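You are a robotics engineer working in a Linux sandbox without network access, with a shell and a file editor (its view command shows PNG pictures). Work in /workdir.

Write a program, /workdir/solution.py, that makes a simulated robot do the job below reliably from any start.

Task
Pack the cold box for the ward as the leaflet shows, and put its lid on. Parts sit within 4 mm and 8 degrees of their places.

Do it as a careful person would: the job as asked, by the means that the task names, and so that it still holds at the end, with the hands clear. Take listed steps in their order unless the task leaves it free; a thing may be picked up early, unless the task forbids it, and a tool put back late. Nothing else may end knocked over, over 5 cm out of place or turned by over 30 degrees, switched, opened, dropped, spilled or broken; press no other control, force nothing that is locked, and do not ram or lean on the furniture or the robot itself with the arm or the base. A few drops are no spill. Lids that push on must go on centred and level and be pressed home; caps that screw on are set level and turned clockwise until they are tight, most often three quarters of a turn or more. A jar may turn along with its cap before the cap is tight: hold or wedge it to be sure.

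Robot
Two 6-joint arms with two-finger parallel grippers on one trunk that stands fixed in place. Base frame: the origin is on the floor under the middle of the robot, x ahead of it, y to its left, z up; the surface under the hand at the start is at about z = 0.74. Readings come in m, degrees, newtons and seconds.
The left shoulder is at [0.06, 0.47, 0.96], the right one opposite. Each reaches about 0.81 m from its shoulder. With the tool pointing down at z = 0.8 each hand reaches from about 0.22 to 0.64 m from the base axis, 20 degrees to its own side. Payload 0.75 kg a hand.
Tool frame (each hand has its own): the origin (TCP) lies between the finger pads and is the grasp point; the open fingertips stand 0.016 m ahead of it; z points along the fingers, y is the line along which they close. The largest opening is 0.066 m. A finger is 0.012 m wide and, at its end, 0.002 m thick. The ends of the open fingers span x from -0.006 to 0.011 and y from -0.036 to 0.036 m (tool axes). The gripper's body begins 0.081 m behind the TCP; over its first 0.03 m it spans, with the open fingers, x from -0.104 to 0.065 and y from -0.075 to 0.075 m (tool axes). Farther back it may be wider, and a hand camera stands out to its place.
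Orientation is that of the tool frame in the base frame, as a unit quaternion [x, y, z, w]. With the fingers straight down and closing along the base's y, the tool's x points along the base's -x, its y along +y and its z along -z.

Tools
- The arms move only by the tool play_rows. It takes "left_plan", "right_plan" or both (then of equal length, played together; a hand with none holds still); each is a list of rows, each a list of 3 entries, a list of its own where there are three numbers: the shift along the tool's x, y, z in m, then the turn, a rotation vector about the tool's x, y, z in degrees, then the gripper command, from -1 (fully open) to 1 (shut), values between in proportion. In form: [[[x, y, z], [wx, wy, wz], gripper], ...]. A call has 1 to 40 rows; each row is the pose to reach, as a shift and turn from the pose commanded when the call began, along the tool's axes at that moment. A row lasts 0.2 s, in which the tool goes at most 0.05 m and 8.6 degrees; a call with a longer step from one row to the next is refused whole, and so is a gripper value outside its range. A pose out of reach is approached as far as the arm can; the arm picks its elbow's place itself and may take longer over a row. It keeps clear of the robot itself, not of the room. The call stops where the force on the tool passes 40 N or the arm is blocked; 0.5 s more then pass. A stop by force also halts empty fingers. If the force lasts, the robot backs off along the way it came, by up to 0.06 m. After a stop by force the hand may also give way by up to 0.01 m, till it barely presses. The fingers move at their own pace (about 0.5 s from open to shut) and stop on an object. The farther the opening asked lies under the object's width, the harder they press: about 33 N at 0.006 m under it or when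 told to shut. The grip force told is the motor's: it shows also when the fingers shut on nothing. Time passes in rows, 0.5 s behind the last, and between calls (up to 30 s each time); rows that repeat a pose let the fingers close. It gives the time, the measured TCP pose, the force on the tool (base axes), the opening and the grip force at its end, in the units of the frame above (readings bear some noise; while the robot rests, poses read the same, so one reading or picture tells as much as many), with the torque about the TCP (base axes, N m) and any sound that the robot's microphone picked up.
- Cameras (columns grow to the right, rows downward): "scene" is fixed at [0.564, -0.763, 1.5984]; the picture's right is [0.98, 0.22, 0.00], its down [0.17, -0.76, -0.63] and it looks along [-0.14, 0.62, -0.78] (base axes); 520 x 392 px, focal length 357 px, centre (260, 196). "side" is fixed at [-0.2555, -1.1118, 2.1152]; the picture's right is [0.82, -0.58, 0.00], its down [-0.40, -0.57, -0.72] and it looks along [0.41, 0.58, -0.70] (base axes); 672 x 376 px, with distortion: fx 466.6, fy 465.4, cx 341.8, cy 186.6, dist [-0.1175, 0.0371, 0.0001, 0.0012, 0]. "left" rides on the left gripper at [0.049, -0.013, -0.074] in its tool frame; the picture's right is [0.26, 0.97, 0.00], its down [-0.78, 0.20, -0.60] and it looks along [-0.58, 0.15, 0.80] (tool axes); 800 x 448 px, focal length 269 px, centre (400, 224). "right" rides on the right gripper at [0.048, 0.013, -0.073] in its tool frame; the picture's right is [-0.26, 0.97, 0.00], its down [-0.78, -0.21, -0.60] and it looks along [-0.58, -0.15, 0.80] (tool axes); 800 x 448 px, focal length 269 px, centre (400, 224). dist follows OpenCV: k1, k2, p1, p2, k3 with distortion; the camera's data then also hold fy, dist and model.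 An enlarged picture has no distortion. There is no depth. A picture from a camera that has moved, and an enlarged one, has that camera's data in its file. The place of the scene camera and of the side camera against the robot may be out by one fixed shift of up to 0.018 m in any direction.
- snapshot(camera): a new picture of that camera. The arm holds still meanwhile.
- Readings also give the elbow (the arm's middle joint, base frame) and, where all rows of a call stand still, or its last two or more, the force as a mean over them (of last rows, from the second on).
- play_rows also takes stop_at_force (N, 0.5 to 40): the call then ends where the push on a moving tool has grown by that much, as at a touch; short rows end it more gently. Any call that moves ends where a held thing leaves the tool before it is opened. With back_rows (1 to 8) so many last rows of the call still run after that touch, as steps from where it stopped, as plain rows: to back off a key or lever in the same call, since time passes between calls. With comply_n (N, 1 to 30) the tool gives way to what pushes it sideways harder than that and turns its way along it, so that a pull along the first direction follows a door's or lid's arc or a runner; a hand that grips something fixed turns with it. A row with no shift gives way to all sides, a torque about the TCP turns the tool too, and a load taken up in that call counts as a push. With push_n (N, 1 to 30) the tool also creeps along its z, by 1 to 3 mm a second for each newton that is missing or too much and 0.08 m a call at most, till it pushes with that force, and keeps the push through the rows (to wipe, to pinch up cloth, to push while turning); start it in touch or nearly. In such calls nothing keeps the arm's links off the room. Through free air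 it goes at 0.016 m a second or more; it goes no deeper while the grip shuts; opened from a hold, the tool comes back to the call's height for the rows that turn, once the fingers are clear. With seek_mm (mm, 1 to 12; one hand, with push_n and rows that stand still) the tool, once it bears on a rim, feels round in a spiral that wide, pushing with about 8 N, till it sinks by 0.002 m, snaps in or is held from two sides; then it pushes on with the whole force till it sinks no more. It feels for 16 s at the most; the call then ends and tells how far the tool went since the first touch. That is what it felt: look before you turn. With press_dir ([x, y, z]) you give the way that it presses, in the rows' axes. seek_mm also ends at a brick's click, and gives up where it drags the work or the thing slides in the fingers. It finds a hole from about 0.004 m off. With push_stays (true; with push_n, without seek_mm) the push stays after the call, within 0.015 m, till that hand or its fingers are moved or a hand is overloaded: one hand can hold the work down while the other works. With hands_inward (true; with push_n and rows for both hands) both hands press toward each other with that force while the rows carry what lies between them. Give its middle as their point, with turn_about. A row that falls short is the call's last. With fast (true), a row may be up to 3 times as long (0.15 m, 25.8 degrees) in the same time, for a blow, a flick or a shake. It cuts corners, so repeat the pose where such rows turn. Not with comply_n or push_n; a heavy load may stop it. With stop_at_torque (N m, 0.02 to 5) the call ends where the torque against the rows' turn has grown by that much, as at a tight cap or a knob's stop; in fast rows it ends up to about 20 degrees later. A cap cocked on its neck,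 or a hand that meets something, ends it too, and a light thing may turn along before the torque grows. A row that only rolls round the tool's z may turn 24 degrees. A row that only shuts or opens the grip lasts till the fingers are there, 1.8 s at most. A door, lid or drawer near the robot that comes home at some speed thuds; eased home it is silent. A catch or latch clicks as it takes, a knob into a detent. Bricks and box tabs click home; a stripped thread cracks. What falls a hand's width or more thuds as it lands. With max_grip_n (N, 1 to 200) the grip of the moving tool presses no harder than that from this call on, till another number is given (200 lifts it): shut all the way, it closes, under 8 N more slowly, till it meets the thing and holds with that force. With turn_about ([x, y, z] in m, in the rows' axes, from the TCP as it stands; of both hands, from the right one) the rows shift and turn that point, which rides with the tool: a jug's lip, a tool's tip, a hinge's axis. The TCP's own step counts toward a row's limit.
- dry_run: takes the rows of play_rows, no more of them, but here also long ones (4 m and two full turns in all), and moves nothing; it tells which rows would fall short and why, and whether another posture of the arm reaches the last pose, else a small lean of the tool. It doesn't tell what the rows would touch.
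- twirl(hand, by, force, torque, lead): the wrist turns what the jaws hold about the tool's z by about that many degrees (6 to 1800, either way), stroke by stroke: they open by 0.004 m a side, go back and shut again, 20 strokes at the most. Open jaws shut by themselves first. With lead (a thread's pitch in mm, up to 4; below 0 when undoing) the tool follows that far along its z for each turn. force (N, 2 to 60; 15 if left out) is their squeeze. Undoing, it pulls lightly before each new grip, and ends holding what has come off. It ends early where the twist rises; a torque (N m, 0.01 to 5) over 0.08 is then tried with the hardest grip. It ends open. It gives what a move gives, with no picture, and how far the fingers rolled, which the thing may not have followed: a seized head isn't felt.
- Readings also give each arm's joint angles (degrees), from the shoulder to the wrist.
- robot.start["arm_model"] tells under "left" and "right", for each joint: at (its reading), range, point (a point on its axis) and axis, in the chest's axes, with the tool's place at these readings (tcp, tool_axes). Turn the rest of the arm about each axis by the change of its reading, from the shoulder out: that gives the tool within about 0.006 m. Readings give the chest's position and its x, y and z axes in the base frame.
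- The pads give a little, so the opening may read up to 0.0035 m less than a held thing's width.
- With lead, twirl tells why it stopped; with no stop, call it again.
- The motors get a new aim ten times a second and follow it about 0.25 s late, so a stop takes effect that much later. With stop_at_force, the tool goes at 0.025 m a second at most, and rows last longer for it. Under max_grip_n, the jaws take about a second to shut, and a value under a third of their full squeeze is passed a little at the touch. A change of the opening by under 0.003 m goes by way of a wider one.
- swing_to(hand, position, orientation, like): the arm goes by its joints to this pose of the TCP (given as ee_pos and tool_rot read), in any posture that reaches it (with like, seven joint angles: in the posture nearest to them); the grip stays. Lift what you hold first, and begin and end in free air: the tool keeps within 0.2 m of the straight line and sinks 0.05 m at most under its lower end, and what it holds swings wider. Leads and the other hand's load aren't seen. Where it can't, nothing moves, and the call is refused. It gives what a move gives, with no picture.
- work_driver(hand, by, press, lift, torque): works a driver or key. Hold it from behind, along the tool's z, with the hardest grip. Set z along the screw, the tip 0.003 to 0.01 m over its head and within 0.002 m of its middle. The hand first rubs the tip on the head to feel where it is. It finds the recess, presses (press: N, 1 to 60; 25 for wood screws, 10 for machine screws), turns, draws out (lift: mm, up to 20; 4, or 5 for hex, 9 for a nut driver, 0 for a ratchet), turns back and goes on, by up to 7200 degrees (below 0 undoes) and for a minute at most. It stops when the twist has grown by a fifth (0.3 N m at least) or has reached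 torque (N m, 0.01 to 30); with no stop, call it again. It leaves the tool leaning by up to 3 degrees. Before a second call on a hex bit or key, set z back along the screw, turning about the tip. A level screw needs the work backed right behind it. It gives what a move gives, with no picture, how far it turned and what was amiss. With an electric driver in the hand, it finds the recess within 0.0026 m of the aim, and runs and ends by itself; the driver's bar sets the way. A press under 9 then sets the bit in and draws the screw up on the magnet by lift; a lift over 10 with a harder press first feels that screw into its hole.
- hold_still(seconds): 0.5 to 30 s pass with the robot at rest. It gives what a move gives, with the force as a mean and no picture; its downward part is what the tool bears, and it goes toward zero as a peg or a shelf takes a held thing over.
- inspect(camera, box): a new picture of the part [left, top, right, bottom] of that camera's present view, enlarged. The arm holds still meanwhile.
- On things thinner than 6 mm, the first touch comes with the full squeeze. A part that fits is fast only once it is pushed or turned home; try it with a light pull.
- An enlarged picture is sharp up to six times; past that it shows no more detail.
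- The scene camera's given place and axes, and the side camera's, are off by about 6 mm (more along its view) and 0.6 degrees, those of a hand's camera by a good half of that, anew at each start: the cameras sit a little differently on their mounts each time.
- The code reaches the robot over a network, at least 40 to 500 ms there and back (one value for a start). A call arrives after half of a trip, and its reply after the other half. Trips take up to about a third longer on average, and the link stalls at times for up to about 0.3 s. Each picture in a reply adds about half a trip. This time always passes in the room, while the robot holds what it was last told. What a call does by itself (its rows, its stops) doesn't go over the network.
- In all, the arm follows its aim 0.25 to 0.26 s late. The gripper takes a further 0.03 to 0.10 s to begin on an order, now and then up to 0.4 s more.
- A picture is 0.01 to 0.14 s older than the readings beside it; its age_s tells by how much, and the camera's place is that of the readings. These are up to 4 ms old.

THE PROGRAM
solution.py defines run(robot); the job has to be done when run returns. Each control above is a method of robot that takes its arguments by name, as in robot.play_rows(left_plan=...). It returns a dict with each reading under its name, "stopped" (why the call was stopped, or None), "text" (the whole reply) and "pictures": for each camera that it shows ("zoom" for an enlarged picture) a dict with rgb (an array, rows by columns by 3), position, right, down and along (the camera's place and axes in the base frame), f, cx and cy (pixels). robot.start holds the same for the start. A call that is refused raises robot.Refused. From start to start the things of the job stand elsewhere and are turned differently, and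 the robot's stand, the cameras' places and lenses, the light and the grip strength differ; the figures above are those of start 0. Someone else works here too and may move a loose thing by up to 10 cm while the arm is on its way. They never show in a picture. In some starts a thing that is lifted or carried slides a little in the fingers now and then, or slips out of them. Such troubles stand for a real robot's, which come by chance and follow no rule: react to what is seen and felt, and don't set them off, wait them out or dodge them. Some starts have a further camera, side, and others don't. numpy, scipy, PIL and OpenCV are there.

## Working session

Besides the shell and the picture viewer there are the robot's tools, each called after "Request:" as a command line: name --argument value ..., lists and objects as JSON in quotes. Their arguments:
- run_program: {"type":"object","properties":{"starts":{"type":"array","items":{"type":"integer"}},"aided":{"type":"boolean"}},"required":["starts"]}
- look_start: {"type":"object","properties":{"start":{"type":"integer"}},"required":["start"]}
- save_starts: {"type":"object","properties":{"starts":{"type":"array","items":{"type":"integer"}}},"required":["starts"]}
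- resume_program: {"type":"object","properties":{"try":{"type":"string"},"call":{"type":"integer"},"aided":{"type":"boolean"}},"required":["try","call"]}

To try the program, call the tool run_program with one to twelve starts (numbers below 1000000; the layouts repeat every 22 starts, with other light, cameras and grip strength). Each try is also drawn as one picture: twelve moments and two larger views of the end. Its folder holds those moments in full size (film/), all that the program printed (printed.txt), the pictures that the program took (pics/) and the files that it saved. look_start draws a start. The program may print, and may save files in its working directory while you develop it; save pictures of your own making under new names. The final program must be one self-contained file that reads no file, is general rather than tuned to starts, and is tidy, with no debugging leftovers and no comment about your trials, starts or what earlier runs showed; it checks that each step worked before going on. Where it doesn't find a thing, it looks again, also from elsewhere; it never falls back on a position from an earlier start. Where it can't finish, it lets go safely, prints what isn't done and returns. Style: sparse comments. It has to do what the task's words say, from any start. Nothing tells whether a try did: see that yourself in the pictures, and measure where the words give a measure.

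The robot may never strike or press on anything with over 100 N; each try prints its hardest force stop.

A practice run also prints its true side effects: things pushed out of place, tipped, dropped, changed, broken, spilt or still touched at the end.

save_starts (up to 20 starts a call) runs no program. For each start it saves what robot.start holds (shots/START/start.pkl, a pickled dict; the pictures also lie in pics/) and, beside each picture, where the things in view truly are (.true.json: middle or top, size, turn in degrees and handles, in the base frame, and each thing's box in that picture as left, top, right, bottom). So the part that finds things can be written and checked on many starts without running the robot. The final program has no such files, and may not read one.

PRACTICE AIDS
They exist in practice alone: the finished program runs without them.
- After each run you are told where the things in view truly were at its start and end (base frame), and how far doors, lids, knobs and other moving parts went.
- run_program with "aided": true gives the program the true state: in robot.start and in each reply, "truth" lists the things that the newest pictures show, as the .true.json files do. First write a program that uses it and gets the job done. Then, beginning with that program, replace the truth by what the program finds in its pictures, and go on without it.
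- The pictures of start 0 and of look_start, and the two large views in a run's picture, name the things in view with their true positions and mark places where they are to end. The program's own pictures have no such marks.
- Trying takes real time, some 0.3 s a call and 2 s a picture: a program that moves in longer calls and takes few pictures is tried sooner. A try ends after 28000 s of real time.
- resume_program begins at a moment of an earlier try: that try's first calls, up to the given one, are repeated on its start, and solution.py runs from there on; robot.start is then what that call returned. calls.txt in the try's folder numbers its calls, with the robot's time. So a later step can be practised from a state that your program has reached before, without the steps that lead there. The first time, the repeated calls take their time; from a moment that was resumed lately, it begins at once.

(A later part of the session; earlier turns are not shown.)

```bash
cd /workdir && cat src/e_scene.py
```

```text
# ---------------------------------------------------------------- what stands where

INSERT_PLAY = np.array([0.0025, 0.002])
CELL = 0.01
CELLS = np.stack(np.meshgrid(np.arange(0.15, 0.8, CELL), np.arange(-0.7, 0.7, CELL), [TABLE], indexing="ij"), -1)[:, :, 0]


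def average(poses, weights):
    w = np.divide(weights, np.sum(weights))
    return pose(w @ np.array(poses)[:, :3, 3], Rotation.from_matrix(np.array(poses)[:, :3, :3]).mean(w).as_matrix())


class Scene:
    def __init__(self, arms):
        self.arms, self.parts, self.box = arms, [], None
        self.calibration = Calibration(arms)
        self.bare, self.box_info = np.zeros(CELLS.shape[:2]), 0

    def of(self, kind):
        return [p for p in self.parts if p.kind is kind]

    def standing(self, without=()):
        return [p for p in self.parts if p not in without and all(p is not a.held for a in self.arms)]

    def solids(self, without=(), grow=0.0):
        return [S for p in self.standing(without) for S in p.solids(grow)]

    def find_box(self, views):
        found = [(v, F) for v in views for F in spot(v, BOX, level=TABLE, tilt=6)]
        groups = [[(v, G) for v, G in found if gap(F.T, G.T)[0] < 0.08] for _, F in found]
        group = max(groups, key=lambda g: sum(F.count * F.share for _, F in g), default=[])
        if len(group) < 2:
            return
        self.calibration.box_moved()
        for view, F in sorted(group, key=lambda x: -x[1].count):
            self.calibration.add(view, F)
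        for view in views:
            view.arm.place(view)
            F = fit([view], BOX, self.calibration.box, spread(0.02, 0.02, 3, 3), doubt=0.025)
            if F.good(0.6, 90):
                self.calibration.add(view, F)
        for view in views:
            view.arm.place(view)
        self.box = Part(BOX, self.calibration.box)
        self.parts = [self.box] + [p for p in self.parts if p.kind is not BOX]

    def label_side(self, views):
        """Positive where the box's label is on its -y side, negative where on the other."""
        P = np.array([(x, -0.076, z) for x in np.linspace(-0.05, 0.05, 11) for z in np.linspace(0.037, 0.068, 5)])
        votes = 0.0
        for view in views:
            for side in (1, -1):
                W = xf(self.box.T, P * [1, side, 1])
                facing = unit(view.eye - W) @ self.box.T[:3, 1] * -side
                ok = view.sees(W, self.solids([self.box])) & (facing > 0.25)
                if ok.sum() > 15:
                    blue = sample(view.colour("blue"), view.project(W[ok])) > 0.3
                    votes += side * (facing[ok] * (1 - 2 * blue)).sum() / len(P)
        return votes

    def support(self, kind, T, views, others):
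        """How well the pictures bear out a part at this pose, and the pose that they suggest."""
        score, poses, weights = 0.0, [], []
        for view in views:
            if view.sees(xf(T, [kind.centre]), others)[0] or kind.radius > 0.05 and view.inside(xf(T, kind.centre)):
                F = fit([view], kind, T, spread(0.01, 0.003, 2.5, 6), others, 0.009)
                score += F.count * (1 - 0.5 / max(F.share, 0.25))
                if F.good(0.5, 10):
                    poses.append(F.T)
                    weights.append(F.merit / view.depth(xf(T, kind.centre)) ** 2)
        return (score, average(poses, weights)) if poses else (0.0, T)

    def levels(self):
        """Heights other than the table's on which a dropped part may have come to rest."""
        packed = any(p.seat is not None for p in self.of(INSERT))
        tops = [p.T[2, 3] + FOAM for p in self.of(INSERT) + self.of(LID) if p.seat is None][:1]
        return [TABLE + FLOOR + FOAM * packed, TABLE + RIM - 0.004] + tops

    def search(self, kind, views, loads=(), levels=()):
        """Adds the missing parts of a kind that the pictures show."""
        others, guesses = self.solids() + list(loads), []

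        def possible(T):
            skin = xf(T, kind.skin)
            near = clearance(skin, self.standing())
            return near > -0.009 and (skin[:, 2].min() < TABLE + 0.02 or near < 0.008)

        found = [F for v in views for z in [TABLE + 0.003, *levels] for F in spot(v, kind, others, z) if possible(F.T)]
        for F in sorted(found, key=lambda F: -F.merit):
            if sum(gap(F.T, T)[0] < 0.012 and F.T[:3, 2] @ T[:3, 2] > 0.9 for T in guesses) < 2:
                guesses.append(F.T)
        for score, T in sorted((self.support(kind, T, views, others) for T in guesses), key=lambda x: -x[0]):
            part = Part(kind, T)
            apart = all(norm(part.centre - p.centre) > 0.028 for p in self.of(kind))
            if score > 4 + 200 * kind.radius and apart and len(self.of(kind)) < kind.count:
                self.parts.append(part)

    def put_box(self, T):
        self.box.T = T
        for part in self.parts:
            if part.seat is not None:
                part.T = T @ part.in_box

    def see_box(self, view, loads, doubt):
        """Refits the box, also if it has been moved, and learns from it."""
        box, others, last = self.box, self.solids([self.box]) + loads, self.box.seen
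        if last is not None and last.arm is view.arm and np.abs(last.q - view.q).max() < 15:
            F = fit([view], BOX, box.T, spread(0.002, 0.002, 0.7, 0.7), others, 0.007)
            if F.good(0.8, 15) or F.total < 25:
                return self.adopt_box(view, F, F.good(0.8, 15))
        old = BOX.levelled(box.T)
        old[2, 3] = TABLE
        info = spread(doubt, 0.3 * doubt, 70 * doubt, 200 * doubt)
        F = fit([view], BOX, old, info, others, doubt)
        if F.share < 0.7 and F.total > 60:
            fits = [fit([view], BOX, shifted(old, d), info, others, 0.025) for d in ring(0.025, 0, 6)]
            if not any(G.good(0.8, 80) for G in fits):
                fits += spot(view, BOX, loads, TABLE)
            F = max(fits + [F], key=lambda F: F.merit)
            F.T = F.T @ rot("z", 180 * (F.T[:3, 0] @ old[:3, 0] < 0))
        self.adopt_box(view, F, F.good(0.7, 60) or F.good(0.85, 30) and gap(F.T, old)[0] < 0.01)

    def adopt_box(self, view, F, good):
        if DEBUG: DEBUG("box", view.arm, view, F)
        self.box_info = F.info * good
        if good:
            if gap(F.T, self.box.T)[0] > 0.012:
                self.calibration.box_moved()
            relative = inv(view.T) @ F.T
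            if F.count > 120:
                self.calibration.add(view, F)
                view.arm.place(view)
            self.put_box(view.T @ relative)
            self.box.seen = view

    def blur(self, point):
        """How loosely the last picture fixed the box's place at a point, in m."""
        J = np.hstack([np.eye(3), np.cross(np.eye(3), point - xf(self.box.T, BOX.centre)).T])[:2]
        return np.sqrt(np.linalg.eigvalsh(J @ np.linalg.inv(self.box_info + spread(0.004, 0.002, 0.7, 0.7)) @ J.T).max())

    def see_insert(self, part, view, loads):
        """Refits the packed insert; what exceeds its play in the box is put down to the box."""
        flat = self.box.T @ at(*part.in_box[:2, 3], FLOOR, yaw_of(part.in_box))
        info, others = spread(0.002, 0.0012, 0.6, 1.5), self.solids([part]) + loads
        F = max((fit([view], PACKED_INSERT, T, info, others, 0.007) for T in (flat, self.box.T @ part.seat.place)), key=lambda F: F.merit)
        if DEBUG: DEBUG("part", view.arm, view, F, part)
        if F.good(0.75, 40):
            seen = inv(self.box.T) @ F.T
            off = xf(seen, (0, 0, FOAM))[:2]
            within = np.clip(off, -INSERT_PLAY, INSERT_PLAY)
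            part.in_box = at(*within, FLOOR, np.clip(yaw_of(seen), -2, 2))
            self.put_box(self.box.T @ at(*(off - within), 0))

    def see_packed(self, part, view, loads):
        """Refits a part in its seat, without taking for granted that it sits well."""
        flat = self.box.T @ at(*part.in_box[:2, 3], part.seat.place[2, 3], yaw_of(part.in_box))
        F = fit([view], part.kind, flat, spread(0.004, 0.003, 3, 4), self.solids([part]) + loads, 0.007)
        if DEBUG: DEBUG("part", view.arm, view, F, part)
        if F.good(0.6, 14 + 400 * part.kind.radius):
            part.T, part.in_box, part.seen = F.T, inv(self.box.T) @ F.T, view
        return F.good(0.6, 14 + 400 * part.kind.radius)

    def shows_top(self, part, view):
        """Whether a picture has a small part's colour where its top should be."""
        if part.kind not in TOPS:
            return False
        colour, P = TOPS[part.kind]
        P = xf(part.T, P)
        P = P[view.sees(P, self.solids(grow=-0.001) + self.loads(view))]
        return len(P) > 7 and view.share(colour, P) > 0.75

    def see_part(self, part, view, loads):
        """Refits a loose part, also if it has been moved."""
        kind, others = part.kind, self.solids([part]) + loads
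        rest, tilt = kind.levelled(part.T), 3 if kind.radius > 0.06 else 1.2
        if gap(rest, part.T)[1] > 9:
            rest, tilt = part.T, 5
        F = fit([view], kind, part.T, spread(0.008, 0.004, tilt, 8), others, 0.011, rest)
        if DEBUG: DEBUG("part", view.arm, view, F, part)
        if F.good(0.52 if gap(F.T, part.T)[0] < 0.005 else 0.65, 12 + 300 * kind.radius):
            part.T, part.seen = F.T, view
            if kind is LOGGER:
                self.read_display(part, view)
        elif F.total > 25 and F.share < 0.4:
            self.parts.remove(part)
            self.search(kind, [view], loads)
            if len(self.of(kind)) < kind.count:
                self.parts.append(part)

    def read_display(self, part, view):
        """Turns the logger's frame over if a picture has its display, amid yellow, at the end taken for its foot."""
        T = part.T @ pose((0, 0, LOGGER.height)) @ rot("y", 180)
        facing = unit(view.eye - part.centre) @ T[:3, 1]
        display, case = xf(T, DISPLAY + (0, 0.006 * np.sign(facing), 0))
        if abs(facing) > 0.3 and view.sees(display, self.solids([part], 0.004)).all():
            if view.share("grey", display, 0.2) > 0.5 and view.share("yellow", case) > 0.75:
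                part.T = T

    def loads(self, view):
        """What the hands put between a camera and the scene."""
        solids = [S for a in self.arms if a.held for S in moved(a.tool @ a.hold, a.held.kind.solids, 0.004)]
        return solids + [S for a in self.arms if a is not view.arm for S in a.solids(0.01)]

    def update(self, view, doubt=0.012):
        """Brings the box and the parts near a camera up to date."""
        loads = self.loads(view)
        if norm(self.box.centre - view.eye) < 0.45:
            self.see_box(view, loads, doubt)
        for part in sorted(self.standing([self.box]), key=lambda p: norm(p.centre - view.eye)):
            if norm(part.centre - view.eye) < 0.3 and view.inside(part.centre):
                if part.seat is None:
                    self.see_part(part, view, loads)
                elif part.kind is INSERT:
                    self.see_insert(part, view, loads)
        if not any(a.held for a in self.arms):
            self.map_ground(view)

    def map_ground(self, view):
        """Gathers where the table is bare, and where the boards and its near edge are."""
        P = CELLS.reshape(-1, 3)
        ok = view.inside(P) & (norm(P - view.eye, axis=1) < 0.65)
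        ok[ok] = view.sees(P[ok], self.solids(grow=0.008))
        if ok.any():
            rgb = sample(view.smooth, view.project(P[ok]))
            taken = (view.likeness(rgb, "board") > 0.15) | (P[ok, 0] < 0.25) & (rgb.max(1) < 0.45 * view.white[2])
            self.bare[ok.reshape(self.bare.shape)] += (1 - 2.5 * taken) / norm(P[ok] - view.eye, axis=1) ** 2

    def room(self, least):
        """A function that tells how far points are from ground not known to be bare."""
        far = cv2.distanceTransform((self.bare > least).astype(np.uint8), cv2.DIST_L2, 5) * CELL

        def lookup(P):
            i = np.clip(np.rint((P - CELLS[0, 0])[..., :2] / CELL).astype(int), 0, np.subtract(far.shape, 1))
            return far[i[..., 0], i[..., 1]]
        return lookup
```

```bash
cd /workdir && cat src/f_plan.py
```

```text
# ---------------------------------------------------------------- planning

APPROACH, HOVER, CARRY = 0.06, RIM + 0.025, 0.04
SLACK, TIGHT, RELEASE = 0.024, 0.011, 0.009
REGRASP = 3.0
RIM_POINTS = lattice(corners((-0.1, -0.07, 0), (0.1, 0.07, RIM + 0.003)), (11, 8, 2))[1::2]
RIM_POINTS = RIM_POINTS[(np.abs(RIM_POINTS[:, :2]) > (0.099, 0.069)).any(1)]


def clearance(P, parts):
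    """Least distance from each set of points to the parts, up to 0.04 m."""
    flat = P.reshape(-1, 3)
    d = np.full(len(flat), 0.04)
    for part in parts:
        near = np.flatnonzero(((flat - part.centre) ** 2).sum(1) < (np.hypot(part.kind.radius, part.kind.height / 2) + 0.04) ** 2)
        d[near] = np.minimum(d[near], distance(xf(inv(part.T), flat[near]), part.kind.slabs))
    return d.reshape(P.shape[:-1]).min(-1)


def crowding(paths, openings, parts, margin, ground=TABLE, least=0.0015):
    """Cost of the nearness of the hand to the parts and the table, for arrays of poses that it passes."""
    c = np.zeros(openings.shape)
    for opening in np.unique(openings):
        some, P = openings == opening, hand_points(opening)
        W = [xf(G[some], P) for G in paths]
        c[some] = np.min([clearance(w, parts) for w in W] + [W[0][:, P[:, 2] < -0.02, 2].min(1) - ground - 0.004], 0)
    return np.where(c < least, np.inf, (2 * np.maximum(1 - c / margin, 0)) ** 2)


def posture(arm, G, rise):
    """Cost of holding something at these tool poses and above them."""
    return arm.strain(G) + 0.5 * arm.strain(raised(G, rise)) + ((180 - tilt_of(G)) / 35) ** 2


def grasp_poses(kind, T):
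    """Tool poses for a part, lifted where the fingertips would meet the ground, and what that costs."""
    G = T @ kind.grasps
    tips = xf(G, TIPS)[..., 2].min(-1) - np.abs(G[..., 2, 1]) * (kind.widths[:, None] + SLACK) / 2
    lift = np.maximum(xf(T, kind.points)[:, 2].min() + 0.002 - tips, 0)
    return raised(G, lift), np.where(np.abs(G[..., 2, 1]) < 0.35, kind.effort + (lift / 0.005) ** 2, np.inf)


def nearing(G, widths, parts):
    """Cost of bringing the hand to these grasps, opened wide and opened only a little."""
    paths = [backed(G, d) for d in (0, 0.02, 0.04, APPROACH)] + [raised(G, CARRY)]
    wide = crowding(paths, widths + SLACK, parts, 0.012)
    narrow, some = np.full(len(G), np.inf), wide > 4
    narrow[some] = 4 + crowding([P[some] for P in paths], widths[some] + TIGHT, parts, 0.012, least=0.0)
    return np.array([wide, narrow])


def table_costs(arm, kind, T, parts=None, only=True):
    """Cost of each grasp for taking a part from this pose or leaving it there; without parts, a quick guess."""
    G, cost = grasp_poses(kind, T)
    ok = np.isfinite(cost) & only & (tilt_of(G) > 120)
    cost = np.where(ok, cost, np.inf)
    cost[ok] += posture(arm, G[ok], CARRY) + 0.3 * arm.strain(backed(G[ok], APPROACH))
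    if parts is not None:
        ok = np.isfinite(cost)
        cost[ok] += nearing(G[ok], (kind.widths[:, None] + 0 * ok)[ok], parts).min(0)
    return cost


def folded(kind, cost):
    """Costs of grasps with the part turned the best of its equal ways."""
    return np.min([np.roll(cost, k * len(cost) // kind.turns, 0) for k in range(kind.turns)], 0)


class Seat:
    """A part's place in the box's frame. Each gate is a narrow entry on the way down to it:
    its height over the place, the sideways offset at which it is passed, and the error allowed there."""

    def __init__(self, kind, place, gates, neighbours, base=None):
        self.kind, self.place, self.gates, self.base, self.part = kind, place, gates, base, None
        self.rise = HOVER - place[2, 3]
        self.ease = np.where(np.abs(kind.pitches) < 46, kind.effort + (np.minimum(kind.pitches, 0) / 20) ** 2, np.inf)
        ok = np.isfinite(self.ease)
        parts = [Part(BOX, np.eye(4))] + [Part(s.kind, s.place) for s in neighbours]
        self.ease[ok] += leaving(place @ kind.grasps[ok], (kind.widths[:, None] + 0 * ok)[ok] + RELEASE, parts)

    @property
    def T(self):
        """The place; one in the insert follows that most of the way, so that it is nudged to the middle."""
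        if self.base is None or self.base.part is None:
            return self.place
        insert = self.base.part.in_box
        return at(*0.7 * xf(insert, (0, 0, FOAM))[:2], 0, 0.7 * yaw_of(insert)) @ self.place

    def costs(self, arm, box):
        cost, ok = self.ease.copy(), np.isfinite(self.ease)
        cost[ok] += posture(arm, box @ self.T @ self.kind.grasps[ok], self.rise)
        return folded(self.kind, cost)

    def error(self, T):
        """How far a pose in the box's frame is from the place, in m and degrees."""
        D, half = min(inv(self.T) @ T, inv(self.place) @ T, key=lambda D: norm(D[:2, 3])), 180 / self.kind.turns
        yaw = 0 if self.kind.turns > 2 else abs((yaw_of(D) + half) % (2 * half) - half)
        return norm((xf(D, self.kind.centre) - self.kind.centre) * [1, 1, 0.6]), max(tilt_of(D), yaw)


def leaving(G, openings, parts, ground=0.0, least=0.0015):
    """Cost of opening the hand this wide at these poses and lifting it."""
    return crowding([raised(G, dz) for dz in (0, 0.01, 0.025)], openings, parts, 0.007, ground, least)


def seats_of_box():
    rim, ribs, level = RIM - FLOOR, RIBS - FLOOR, FLOOR + FOAM - SOCKET
    seats = [Seat(PACK, at(side * 0.078, 0, FLOOR), [(rim, -side * 0.004, 0.003), (ribs, 0, 0.002)], []) for side in (-1, 1)]
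    insert = Seat(INSERT, at(0, 0, FLOOR), [(rim, 0, 0.0025), (ribs, 0, 0.0022)], seats)
    seats.append(insert)
    vials = [Seat(VIAL, at(*xy, level), [], []) for xy in HOLES]
    seats += [Seat(VIAL, v.place, [(SOCKET, 0, 0.0015)], seats + [u for u in vials if u is not v], insert) for v in vials]
    seats.append(Seat(LOGGER, at(*SLOT, level), [(SOCKET, 0, 0.0015)], seats, insert))
    return seats + [Seat(LID, at(0, 0, RIM - PLUG), [(PLUG, 0, 0.0028)], [])]


class Move:
    """Taking a part with one grasp and leaving it at a pose on the table, or with none, in its seat."""

    def __init__(self, arm, part, costs, target=None):
        self.arm, self.part, self.target, self.cost = arm, part, target, costs.min()
        self.index = np.unravel_index(costs.argmin(), costs.shape)
        self.width = part.kind.widths[self.index[0]]


def drag_path(A, B, n=10):
    """Poses of the box on its way: first towards the robot, then sideways and round."""
    turn, way = wrap(yaw_of(B) - yaw_of(A)), (B - A)[:3, 3]
    return np.array([shifted(A @ rot("z", turn * t ** 3), way * [t * (2 - t), t ** 3, 0]) for t in np.linspace(0, 1, n)])


class Planner:
    def __init__(self, scene):
        self.scene, self.arms, self.seats = scene, scene.arms, seats_of_box()
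        self.box_goal, self.reserved, self.barred = None, [], []

    def free(self, kind):
        return [s for s in self.seats if s.kind is kind and s.part is None]

    def seat_costs(self, arm, kind):
        box = self.scene.box.T if self.box_goal is None else self.box_goal
        return np.min([s.costs(arm, box) for s in self.free(kind)], 0)

    def choose(self, kind):
        """The best next move that brings a part of this kind to its seat, or nearer to it."""
        parts = [p for p in self.scene.of(kind) if p.seat is None]
        picks = [(a, p, table_costs(a, kind, p.T, self.scene.standing([p])) + p.misses) for p in parts for a in self.arms]
        moves = [Move(a, p, c + self.seat_costs(a, kind)) for a, p, c in picks]
        if min(m.cost for m in moves) > REGRASP + 2:
            moves += self.stagings(*min(picks, key=lambda x: x[2].min()))
        return min(moves, key=lambda m: m.cost)

    def best_seat(self, arm):
        """The free seat that suits a held part as it sits in the hand, and the part's turn in it."""
        kind, best = arm.held.kind, (np.inf, None, None)
        turns = np.linspace(0, 360, 72 if kind.turns > 2 else kind.turns, endpoint=False)
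        for seat in self.free(kind):
            G = self.scene.box.T @ seat.T @ rot("z", turns) @ inv(arm.hold)
            cost = leaving(G, np.full(len(G), arm.opening + 0.003 + RELEASE), self.scene.standing(), TABLE, -0.002) + posture(arm, G, seat.rise)
            best = min(best, (cost.min(), seat, rot("z", turns[cost.argmin()])), key=lambda x: x[0])
        return best[1:]

    def widest(self, arm):
        """How far the hand may open where it is."""
        openings = np.minimum(arm.opening + 0.003 + RELEASE + np.array([0.021, 0.012, 0.005, 0]), 0.066)
        return openings[leaving(np.array([arm.tool] * 4), openings, self.scene.standing(), TABLE - 0.01, -1).argmin()]

    def aside(self, part):
        picks = [(a, part, table_costs(a, part.kind, part.T, self.scene.standing([part])) + part.misses) for a in self.arms]
        return min((m for pick in picks for m in self.stagings(*pick)), key=lambda m: m.cost, default=None)

    def free_spots(self, part, rest):
        """Some points on the bare table, each with the yaws at which a part has room there."""
        room, others = self.scene.room(0), self.scene.standing([part]) + self.reserved + self.barred
        P, yaws = CELLS[10:42:3, 26:115:4].reshape(-1, 3), np.arange(0, 360, 30)
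        for p in P[np.argsort(np.sin(np.arange(len(P)) * 12.9))]:
            W = xf(pose(p) @ rot("z", yaws) @ rest, part.kind.skin)
            ok = (room(W).min(1) > 0.022) & (np.abs(W[..., 1]).max(1) < 0.5)
            if ok.any() and (clearance(W[ok], others) > 0.035).any():
                yield p, yaws[ok][clearance(W[ok], others) > 0.035]

    def resting_place(self, arm):
        """A free place on the table for the held part, as it sits in the hand."""
        part, best = arm.held, (np.inf, None)
        for extra, rest in enumerate(part.kind.rests):
            for p, yaws in itertools.islice(self.free_spots(part, rest), 60):
                T = pose(p) @ rot("z", yaws) @ rest
                G = T @ inv(arm.hold)
                cost = posture(arm, G, CARRY) + leaving(G, np.full(len(G), arm.opening + SLACK), self.scene.standing(), TABLE) + 6 * extra
                best = min(best, (cost.min(), T[cost.argmin()]), key=lambda x: x[0])
        return best[1]

    def stagings(self, arm, part, pick):
        """Moves that leave a part on the table, where it is easier to take it on to its seat."""
        kind, others = part.kind, self.scene.standing([part]) + self.reserved
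        if not np.isfinite(pick.min()):
            return []
        stand = np.where(np.abs(kind.pitches) < 53, 2 * REGRASP + (kind.pitches / 35) ** 2, np.inf)
        onward = {a: np.minimum(self.seat_costs(a, kind), stand) for a in self.arms}

        def move(T, parts, after):
            cost = pick + table_costs(arm, kind, T, parts, pick < pick.min() + 6)
            rest = after(T, parts) if np.isfinite(cost.min()) else 0
            return Move(arm, part, cost + rest + REGRASP + 2 * norm(T[:3, 3] - part.T[:3, 3]), T)

        def after(T, parts):
            return min((table_costs(a, kind, T, parts, c < np.inf) + c).min() for a, c in onward.items())

        for rest in kind.rests:
            moves, period = [], 360 // (kind.turns if rest is kind.rests[0] else 1)
            for p, yaws in itertools.islice(self.free_spots(part, rest), 45):
                known = functools.cache(lambda yaw: after(at(*p, yaw) @ rest, None))
                moves += [move(at(*p, yaw) @ rest, None, lambda *_: known(yaw % period)) for yaw in yaws]
            moves = [move(m.target, others, after) for m in sorted(moves, key=lambda m: m.cost)[:12]]
            if any(np.isfinite(m.cost) for m in moves):
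                return moves
        return []

    def box_plan(self, fixed=()):
        """Where to drag the box so that both hands work well in it: (move, parts in the way), or None to leave it."""
        scene, box = self.scene, self.scene.box
        loose = [p for p in scene.standing([box]) if p.seat is None]
        picks = {(a, p): table_costs(a, p.kind, p.T) for a in self.arms for p in loose}
        holds = {a: table_costs(a, BOX, box.T, scene.standing([box])) + box.misses for a in self.arms}
        rough = scene.room(-1e-9)
        outline = lattice(corners((-0.102, -0.072, 0.012), (0.102, 0.072, 0.012)), (15, 11, 1))[:165]

        def work(T):
            total = 0.0
            for seat in (s for s in self.seats if s.part is None):
                costs = {a: seat.costs(a, T) for a in self.arms}
                direct = [(picks[a, p] + costs[a]).min() - min(picks[b, p].min() for b in self.arms)
                          for a in self.arms for p in loose if p.kind is seat.kind and np.isfinite(picks[a, p].min())]
                total += min(direct + [REGRASP + c.min() for c in costs.values()] + [50])
            return total

        best, least = None, work(box.T) - 1.5
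        for x, y, turn in itertools.product(np.arange(0.3, 0.43, 0.03), np.arange(-0.16, 0.17, 0.04), range(-60, 61, 15)):
            path = drag_path(box.T, at(x, y, TABLE, yaw_of(box.T) + turn))
            swept = xf(path, outline)
            room = rough(swept).min(1)
            if room[-1] < 0.025 or room.min() < min(0.015, room[0]):
                continue
            gaps = [(p, clearance(swept, [p])) for p in loose]
            in_way = [p for p, c in gaps if c[1:].min() < min(0.018, c[0] - 0.002) or c[-1] < 0.025]
            cost = (turn / 45) ** 2 + sum(1.5 + 25 * p.kind.radius + 100 * (p in fixed) for p in in_way)
            moves = [Move(a, box, c + 0.5 * table_costs(a, BOX, path[-1], only=np.isfinite(c)), path[-1]) for a, c in holds.items()]
            move = min(moves, key=lambda m: m.cost)
            cost += 0.3 * move.cost
            if cost < least and cost + work(path[-1]) < least:
                best, least = (move, in_way), cost + work(path[-1])
        return best

    def margins(self, arm, Q):
        """How far the hand and its load keep from everything at these postures."""
        P = hand_points(max(arm.opening, arm.aperture))
        if arm.held is not None:
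            P = np.vstack([P, xf(arm.hold, arm.held.kind.skin)])
        W = xf(arm.true(Q), P)
        other = next(a for a in self.arms if a is not arm)
        parts = self.scene.standing() + ([] if other.held is None else [Part(other.held.kind, other.tool @ other.hold)])
        apart = norm(arm.body(Q)[:, :, None] - other.body(), axis=-1).min((1, 2)) - 0.075
        far_side = (0.72 + 0.5 * (W[..., 2] - TABLE) - W[..., 0]).min(1)
        return np.min([clearance(W, parts), W[..., 2].min(1) - TABLE - 0.01, apart, far_side,
                       off_plate(arm.true(Q)) - 0.01], 0)

    def route(self, arm, goal):
        """Postures by which the arm gets to a goal posture clear of everything."""
        def above(q):
            Q = arm.solve(raised(np.array([arm.true(q)] * 3), np.array([0.04, 0.09, 0.15])))[0]
            return [[]] + [[x] for x in Q[np.isfinite(strain(Q, 0))]]

        best, most = None, -np.inf
        options = sorted(itertools.product(enumerate(above(arm.q)), enumerate(above(goal))), key=lambda x: x[0][0] + x[1][0])
        for stations in [a + b + [goal] for (_, a), (_, b) in options] + [above(arm.q)[-1] + [arm.home] + above(goal)[-1] + [goal]]:
            Q = np.array([arm.q] + stations)
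            Q = np.vstack([np.linspace(a, b, 3 + int(np.abs(b - a) @ [0.6, 0.6, 0.5, 0.2, 0.25, 0.1])) for a, b in zip(Q, Q[1:])])
            c, p = self.margins(arm, Q), arm.true(Q)[:, :3, 3]
            need = np.min([0.03 + 0 * c] + [c[k] - 0.003 + 0.15 * norm(p - p[k], axis=1) for k in (0, -1)], 0)
            if (c - need).min() >= 0:
                return stations
            if (c - need).min() > most:
                best, most = stations, (c - need).min()
        return best

    def vantage(self, arm, T):
        """A posture at or near a tool pose from which the camera sees the box's rim past the held part."""
        steps = np.vstack([(0, 0, 0)] + [ring(r, z, 12) for r in (0.05, 0.1, 0.15) for z in (0.01, 0.06)])
        poses = np.array([shifted(T @ rot("y", tilt), d) for tilt in (0, -12, 12) for d in steps])
        cost = 0.3 * arm.strain(poses) + [np.divide(gap(T, U), (0.1, 20)).sum() for U in poses]
        Q, rim, best = arm.solve(poses)[0], xf(self.scene.box.T, RIM_POINTS), (np.inf, None)
        for k in np.argsort(cost):
            if cost[k] < best[0] and (k == 0 or self.margins(arm, Q[k:k + 1])[0] > 0.018):
                blind = max(1 - arm.would_see(Q[k], rim, []).mean() / 0.45, 0)
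                best = min(best, (cost[k] + 5 * blind, Q[k]), key=lambda x: x[0])
        return best[1]

    def viewpoint(self, arms, points, span, shun=(), without=(), slant=0, keen=1):
        """An arm and a posture from which its camera sees the points well, from about this far."""
        target, solids, best = points.mean(0), self.scene.solids(without, -0.002), (np.inf, None, None)
        turns = (rot("z", np.arange(0.0, 360, 15))[:, None] @ DOWN @ rot("y", -np.arange(-25.0, 51, 15))).reshape(-1, 4, 4)
        for arm in arms:
            solids_now = solids + next(a for a in self.arms if a is not arm).solids()
            aims = xf(arm.mount, span * unit(np.array([(u, -0.3, 1.0) for u in (-0.4, 0.0, 0.4)])))
            T = np.vstack([shifted(turns, target - turns[:, :3, :3] @ aim) for aim in aims])
            Q, short = arm.solve(T)
            cost = strain(Q, np.maximum(short - 0.06, 0)) + 20 * short + np.abs(Q - arm.q).max(1) / 150
            sight = unit((T @ arm.mount)[:, :3, 3] - target)
            cost += ((np.degrees(np.arccos(sight[:, 2])) - slant) / 30) ** 2 + sum(3 * (sight @ s > 0.9) for s in shun)
            order = [k for k in np.argsort(cost)[:60] if np.isfinite(cost[k])]
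            for k, margin in zip(order, self.margins(arm, Q[order]) if order else []):
                if margin > 0.03 and cost[k] < best[0]:
                    total = cost[k] + 8 * keen * (1 - arm.would_see(Q[k], points, solids_now).mean())
                    best = min(best, (total, arm, Q[k]), key=lambda x: x[0])
        return best[1:]
```

```bash
cd /workdir && cat src/g_job.py
```

```text
# ---------------------------------------------------------------- the job

SURVEY = [(0.46, 0.2, 1.02, -150, -10), (0.46, 0.2, 1.02, -90, -10), (0.3, 0.22, 1.02, -30, 0), (0.52, 0.3, 1.02, 30, 5)]
ORDER = [PACK, INSERT, VIAL, LOGGER, LID]
BULKY = [PACK, INSERT, LID]


class Lowering:
    """Guides a held part down into a seat; sight measures part and box anew and tells whether it could."""

    def __init__(self, scene, arm, seat, turn):
        self.scene, self.arm, self.seat, self.turn = scene, arm, seat, turn

    def place(self, height, aside=0.0):
        return self.scene.box.T @ pose((aside, 0, height)) @ self.seat.T @ self.turn

    def goal(self, height, aside=0.0):
        return self.place(height, aside) @ inv(self.arm.hold)

    def miss(self, aside=0.0):
        """Sideways error of the part's foot, and its height over the seat."""
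        foot = self.seat.kind.foot
        off = xf(inv(self.place(0, aside)) @ self.arm.tool @ self.arm.hold, foot) - foot
        return norm(off[:, :2], axis=1).max(), off[:, 2].mean()

    def align(self, sight, height, aside, allowed):
        for _ in range(4):
            self.arm.line(self.goal(height + 0.008, aside), 0.008, lead=0.5)
            seen = sight()
            if DEBUG: DEBUG("miss", self, aside, "align")
            if not seen or self.miss(aside)[0] > 0.014:
                return False
            if self.miss(aside)[0] < allowed:
                return True
        return self.miss(aside)[0] < 2 * allowed

    def enter(self, sight, height, aside, allowed):
        for _ in range(3):
            if not self.align(sight, height, aside, allowed):
                return False
            self.arm.line(self.goal(height - 0.012, aside), 0.004, touching=True, lead=0.3)
            seen = sight()
            if DEBUG: DEBUG("miss", self, aside, "enter")
            if seen and self.miss()[1] < height - 0.0045:
                return True
            self.arm.relax()
            self.arm.line(raised(self.arm.tool, 0.006))
        return False

    def elbow_room(self, goal):
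        """A sideways step that takes the fingers away from what is close to them at this pose."""
        steps = np.vstack([(0, 0, 0), ring(0.001, 0, 12)])
        room = clearance(xf(shifted(np.array([goal] * len(steps)), steps), hand_points(self.arm.opening)), self.scene.standing())
        return steps[room.argmax()] * (room[0] < 0.0035)

    def sink(self):
        """Goes on down in short steps, and eases off sideways where the part or a finger binds."""
        arm, ease, binds = self.arm, np.zeros(3), 0
        while binds < 4:
            height = self.miss()[1] - 0.014 if self.miss()[1] > 0.019 else 0.003 if self.miss()[1] > 0.009 else -0.002
            away = self.elbow_room(self.goal(height)) * min(binds + (self.seat.kind is PACK), 3)
            goal = shifted(self.goal(height), ease + away)
            arm.line(goal, 0.005, touching=True, lead=0.5)
            if DEBUG: DEBUG("miss", self, 0, "home")
            if self.miss()[1] < 0.004 and height < 0:
                return
            if self.miss()[1] > height + 0.006:
                binds, ease = binds + 1, ease + 0.001 * unit((goal - arm.tool)[:3, 3] * [1, 1, 0]) * (not away.any())
                arm.relax()
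                if self.miss()[1] > 0.009:
                    arm.line(raised(arm.tool, 0.004))

    def lower(self, sight):
        """True with the part down in its seat, or so deep in its guide that it slides home; False with it back above the box."""
        if all(self.enter(sight, *gate) for gate in self.seat.gates):
            self.sink()
            if self.miss()[1] < max(0.007, min(self.seat.gates[-1][0] - 0.008, 0.02)):
                return True
        self.arm.line(raised(self.arm.tool, self.seat.rise - self.miss()[1]), 0.008)
        return False


class Job:
    def __init__(self, robot):
        self.arms = [Arm(robot, side) for side in ("left", "right")]
        self.scene = Scene(self.arms)
        self.plan = Planner(self.scene)

    def other(self, arm):
        return self.arms[arm is self.arms[0]]

    def go(self, arm, q, alone=True):
        if alone:
            self.park(self.other(arm))
        for _ in range(3):
            if arm.swing(self.plan.route(arm, q)):
                return
            arm.line(raised(arm.tool, 0.03))
        raise Stuck("the %s arm is blocked" % arm.side)

    def park(self, arm):
        if np.abs(arm.q - arm.home).max() > 5:
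            self.go(arm, arm.home, alone=False)

    def look(self, arm, doubt=0.012):
        view = arm.picture()
        view.load_seen = arm.held is not None and arm.see_load(view, self.scene.solids())
        self.scene.update(view, doubt)
        return view

    def look_at(self, points, span, shun=(), doubt=0.012, **options):
        arm, q = self.plan.viewpoint([a for a in self.arms if a.held is None], points, span, shun, **options)
        if arm is not None:
            arm.aperture = 0.066
            self.go(arm, q)
            return self.look(arm, doubt)

    # ---- finding things

    def tour(self):
        views = []
        for arm in sorted(self.arms, key=lambda a: -np.abs(a.q - a.home).max()):
            arm.aperture = 0.066
            for q in [arm.solve(arm.station(*s))[0] for s in SURVEY] + [arm.home]:
                self.go(arm, q)
                views.append(arm.picture())
        return views

    def survey(self):
        scene, views = self.scene, self.tour()
        for arm in self.arms:
            arm.find_fingers([v for v in views if v.arm is arm])
        for view in views:
            view.arm.place(view)
        scene.find_box(views)
        if scene.box is None:
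            raise Stuck("the cold box was not found")
        for kind in KINDS[1:]:
            scene.search(kind, views)
        for view in views:
            scene.map_ground(view)
        if scene.label_side(views) < 0:
            scene.put_box(scene.box.T @ rot("z", 180))
        for kind in KINDS[1:]:
            self.find(kind)

    def find(self, kind, near=None, views=()):
        """Looks for missing parts of a kind: in pictures at hand, round a point, then all over the table."""
        scene, views = self.scene, list(views)

        def missing():
            if len(scene.of(kind)) < kind.count and views:
                scene.search(kind, views, levels=scene.levels())
            return len(scene.of(kind)) < kind.count

        points = [] if near is None else [near[:2]] * 3
        points += [(x, y) for y in (0.15, -0.15, 0.45, -0.45) for x in (0.35, 0.62)]
        shun = []
        for x, y in points:
            if not missing():
                return
            area = ring(0.09, TABLE + 0.03, 12, x, y)
            view = self.look_at(area, 0.32, shun if near is not None and len(shun) < 3 else ())
            if view is not None:
                views.append(view)
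                shun.append(unit(view.eye - area.mean(0)))
        if missing():
            raise Stuck("a %s was not found" % kind.name)

    def lose(self, part, views=()):
        self.scene.parts.remove(part)
        self.find(part.kind, part.centre, views)
        found = self.scene.parts[-1]
        if norm(found.centre - part.centre) < 0.01:
            found.misses = part.misses + 0.3

    def find_box_again(self, doubt):
        box, shun = self.scene.box, []
        for span in (0.3, 0.36, 0.42):
            view = self.look_at(xf(box.T, RIM_POINTS), span, shun, doubt=doubt, slant=20)
            if view is not None and box.seen is view:
                return
            shun += [] if view is None else [unit(view.eye - box.centre)]
        raise Stuck("the cold box is no longer to be seen")

    # ---- taking and leaving

    def take(self, move):
        """Grips a part; False if it is not where it was, or the grip fails."""
        arm, part, kind, scene = move.arm, move.part, move.part.kind, self.scene
        planned, G = part.T, grasp_poses(kind, part.T)[0][move.index]
        gape = move.width + (SLACK, TIGHT)[nearing(G[None], np.array([move.width]), scene.standing([part])).argmin()]
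        arm.aperture = min(gape, 0.066)
        self.go(arm, arm.solve(backed(G, APPROACH))[0])
        view = self.look(arm)
        if part not in scene.parts:
            return False
        if part.seen is not view:
            part.misses[move.index] += 1
            self.find_box_again(0.03) if kind is BOX else self.lose(part, [view])
            return False
        if max(np.divide(gap(planned, part.T), (0.015, 12))) > 1:
            return False
        G = grasp_poses(kind, part.T)[0][move.index]
        arrived = arm.line(backed(G, 0.035)) and arm.reach(G, 0.0015, 0.008, 2)
        if DEBUG: DEBUG("grasp", arm, G, part)
        if arrived and gap(arm.tool, G)[0] < 0.007:
            before = arm.tool
            arm.grip(0)
            if -0.006 < arm.opening - move.width < 0.003:
                arm.held, arm.pinch, arm.hold_seen = part, xf(kind.grasps[move.index], (PAD_X, 0, 0.005)), False
                arm.hold = kind.squared(inv(before) @ part.T, arm.pinch)
                return True
            arm.grip(gape)
        part.misses[move.index] += 2
        arm.line(backed(arm.tool, APPROACH))
        return False

    def let_go(self, arm, lift):
        arm.relax()
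        opening = self.plan.widest(arm)
        part, arm.held = arm.held, None
        part.T = arm.tool @ arm.hold
        arm.grip(opening)
        arm.line(raised(arm.tool, lift), 0.008)

    def set_down(self, arm, target=None):
        """Leaves the held part on the table."""
        part = arm.held
        for _ in range(4):
            if target is None or not np.isfinite(posture(arm, target @ inv(arm.hold), CARRY)):
                target = self.plan.resting_place(arm)
            if target is None:
                target = part.T
            self.go(arm, arm.solve(raised(target, CARRY) @ inv(arm.hold))[0])
            self.look(arm)
            if clearance(xf(target, part.kind.skin), self.scene.standing()) > 0.01:
                arm.line(raised(target, 0.008) @ inv(arm.hold), lead=0.7)
                arm.line(raised(target, -0.01) @ inv(arm.hold), 0.004, touching=True)
                if DEBUG: DEBUG("down", arm, target)
                if xf(arm.tool @ arm.hold, part.kind.points)[:, 2].min() < TABLE + 0.01:
                    self.let_go(arm, CARRY + 0.02)
                    part.T, part.misses = part.kind.levelled(part.T), 0 * part.misses
                    return
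                arm.relax()
                arm.line(raised(arm.tool, CARRY))
            self.plan.barred.append(Part(part.kind, target))
            target = None
        raise Stuck("there is no room to put the %s down" % part.kind.name)

    def carry_out(self, move):
        arm, part, box = move.arm, move.part, self.scene.box
        if DEBUG: DEBUG("move", move)
        if not self.take(move):
            return
        in_box = (np.abs(xf(inv(box.T), part.centre)[:2]) < (0.1, 0.07)).all()
        try:
            arm.line(raised(arm.tool, max(TABLE + HOVER - xf(part.T, part.kind.points)[:, 2].min(), CARRY) if in_box else CARRY), 0.008)
            self.look(arm)
            if move.target is not None:
                self.set_down(arm, move.target)
            elif not self.seat(arm):
                self.set_down(arm)
        except Slipped:
            if DEBUG: DEBUG("SLIPPED")
            part.T, arm.held = arm.tool @ arm.hold, None
            self.lose(part)

    # ---- the box

    def drag(self, move):
        arm, scene = move.arm, self.scene
        if DEBUG: DEBUG("move", move)
        if not self.take(move):
            return False
        start = scene.box.T
        path = drag_path(start, move.target, 200)[np.rint(199 * ease(int(gap(start, move.target)[0] / 0.01) + 8)).astype(int)]
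        try:
            arm.trace(raised(path @ inv(start) @ arm.tool, 0.002), touching=True)
            self.let_go(arm, 0.06)
        except Slipped:
            arm.held = None
            arm.line(raised(arm.tool, 0.06))
        scene.put_box(scene.box.T)
        scene.calibration.box_moved()
        self.find_box_again(0.03)
        return True

    def bring_box(self):
        """Draws the box to where both hands reach into it, after clearing its way."""
        plan, fixed = self.plan, []
        for _ in range(12):
            found = plan.box_plan(fixed)
            if found is None:
                break
            move, in_way = found
            if in_way:
                plan.box_goal, plan.reserved = move.target, [Part(BOX, T) for T in drag_path(self.scene.box.T, move.target)]
                aside = plan.aside(in_way[0])
                plan.box_goal, plan.reserved = None, []
                if aside is None or not np.isfinite(aside.cost):
                    fixed.append(in_way[0])
                else:
                    self.carry_out(aside)
            else:
                self.drag(move)

    # ---- packing

    def seat(self, arm):
        """Lowers the held part into its seat and leaves it there; False if it is still in the hand."""
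        scene, part = self.scene, arm.held
        for _ in range(4):
            seat, turn = self.plan.best_seat(arm)
            if seat is None:
                return False
            way = Lowering(scene, arm, seat, turn)
            sight = self.hover(way)
            if sight is not None and way.lower(sight):
                break
        else:
            return False
        if part.kind is LID:
            arm.press(18, 2)
        self.let_go(arm, max(seat.rise - 0.035, 0.05))
        seat.part, part.seat, part.in_box = part, seat, seat.T @ turn
        scene.put_box(scene.box.T)
        scene.calibration.box_moved()
        self.check(part, [self.look(self.other(arm) if part.kind is LID else arm)])
        return True

    def hover(self, way):
        """Brings the part over its seat; gives the function that measures both, or None if the box is not where it was."""
        arm, scene, over = way.arm, self.scene, way.goal(way.seat.rise)
        kind, watcher = arm.held.kind, functools.cache(lambda: self.watcher(arm))

        def watched(view=None):
            lies = watcher()()
            if lies is not None and kind is LID:
                arm.hold = inv(arm.tool) @ scene.box.T @ lies
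            elif lies is not None:
                scene.put_box(arm.tool @ arm.hold @ inv(lies))
                scene.box.seen = view
            return lies is not None

        def sight():
            if kind is LID:
                return watched()
            view = self.look(arm)
            foot = (arm.tool @ arm.hold)[:3, 3]
            if kind in BULKY and foot[2] > TABLE + RIM - 0.018 and scene.blur(foot) > 0.0014:
                watched(view)
            return view.load_seen

        self.go(arm, arm.solve(over)[0] if kind is LID else self.plan.vantage(arm, over))
        first = None if kind is LID else self.look(arm)
        if not (first is not None and first is scene.box.seen or kind in BULKY and watched(first)):
            self.find_box_again(0.03)
        elif max(np.divide(gap(over, way.goal(way.seat.rise)), (0.02, 10))) < 1:
            if way.miss()[0] > 0.02:
                self.go(arm, arm.solve(way.goal(way.seat.rise))[0])
                watcher.cache_clear()
            return sight

    def watcher(self, arm):
        """Brings the other hand's camera to the box; gives a function that measures the held part's pose in the box's frame."""
        scene, helper, kind = self.scene, self.other(arm), arm.held.kind
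        walls = xf(scene.box.T, np.vstack([rounded(0.109, 0.079, 0.014, z, n=2) for z in (0.0, RIM)]))
        load = xf(arm.tool @ arm.hold, kind.skin[::len(kind.skin) // 24])
        _, q = self.plan.viewpoint([helper], np.vstack([walls, load]), 0.31, slant=45, keen=2)
        helper.aperture = 0.066
        self.go(helper, helper.home if q is None else q, alone=False)
        doubts = spread(0.008, 0.008, 1.5, 2) if kind is LID else spread(0.005, 0.001, 0.3, 0.4)
        box = None

        def watch():
            nonlocal box
            view = helper.picture()
            view.blockers += arm.solids(0.012)
            lies, start = inv(scene.box.T) @ arm.tool @ arm.hold, scene.box.T if box is None else box
            cover = moved(start @ lies, kind.solids, 0.008 if box is None else 0.004)
            F = None if box is None else fit([view], BOX, box, spread(0.0007, 0.0003, 0.1, 0.3), cover, 0.004)
            if F is None or F.share < 0.65 and F.total > 20:
                F = fit([view], BOX, start, spread(0.008, 0.005, 1.2, 2), cover, 0.012)
                if not (F.good(0.6, 50) or F.good(0.85, 30)):
                    return None
            box = F.T
            G = max((fit([view], kind, box @ lies, doubts, moved(box, BOX.solids), d) for d in (0.005, 0.012)), key=lambda G: G.merit)
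            if DEBUG: DEBUG("watch", view, G, F, arm)
            return inv(box) @ G.T if G.good(0.6, 35) else None
        return watch

    def check(self, part, views):
        """Makes sure that a packed part sits right, from further sides if need be; if not, it counts as loose again."""
        scene, seat, shun = self.scene, part.seat, []
        top = xf(part.T, part.kind.points[part.kind.points[:, 2] > 0.45 * part.kind.height])
        part.seen = None
        for k in range(3):
            view = views[-1] if k == 0 else self.look_at(top, 0.2 + part.kind.radius, shun, without=[part], slant=45 * (part.kind is LID))
            if view is None:
                continue
            views.append(view)
            shun.append(unit(view.eye - top.mean(0)))
            seen = scene.see_packed(part, view, scene.loads(view))
            if DEBUG: DEBUG("seated", part, view)
            if max(np.divide(seat.error(part.in_box), (0.0048, 7))) < 1 and (seen or scene.shows_top(part, view)):
                return
        seat.part = part.seat = None
        part.misses = 0 * part.misses
        if part.seen is None:
            self.lose(part, [v for v in views[-1:] if v])

    def review(self):
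        """Looks over all that is in the box."""
        view = self.look_at(xf(self.scene.box.T, rounded(0.08, 0.04, 0.01, 0.075, n=2)), 0.24)
        views = [view]
        for part in [p for p in self.scene.parts if p.seat is not None and p.kind is not INSERT]:
            self.check(part, views)

    def next_kind(self):
        return next((kind for kind in ORDER if self.plan.free(kind)), None)

    def pack(self):
        reviewed, stand, second_looks = False, None, iter(range(4))
        for _ in range(45):
            kind = self.next_kind()
            if kind is None:
                return
            if stand is None or max(np.divide(gap(stand, self.scene.box.T), (0.03, 15))) > 1:
                self.bring_box()
                stand = self.scene.box.T
            if kind is LID and not reviewed:
                self.review()
                reviewed = self.next_kind() is LID
                continue
            move = self.plan.choose(kind)
            if np.isfinite(move.cost):
                self.carry_out(move)
            elif next(second_looks, None) is not None:
                self.lose(move.part)
            else:
                raise Stuck("the %s cannot be reached" % kind.name)
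        if self.next_kind() is not None:
            raise Stuck("the %s would not go into its place" % self.next_kind().name)

    def withdraw(self):
        for arm in self.arms:
            with contextlib.suppress(Stuck, Slipped):
                if arm.held is not None:
                    self.set_down(arm)
            with contextlib.suppress(Stuck, Slipped):
                self.park(arm)


def run(robot):
    job = Job(robot)
    try:
        job.survey()
        job.pack()
        print("The cold box is packed and closed.")
    except (Stuck, robot.Refused) as why:
        print("Stopped: %s. Not in place: %s." % (why, ", ".join(s.kind.name for s in job.plan.seats if s.part is None)))
    job.withdraw()
```

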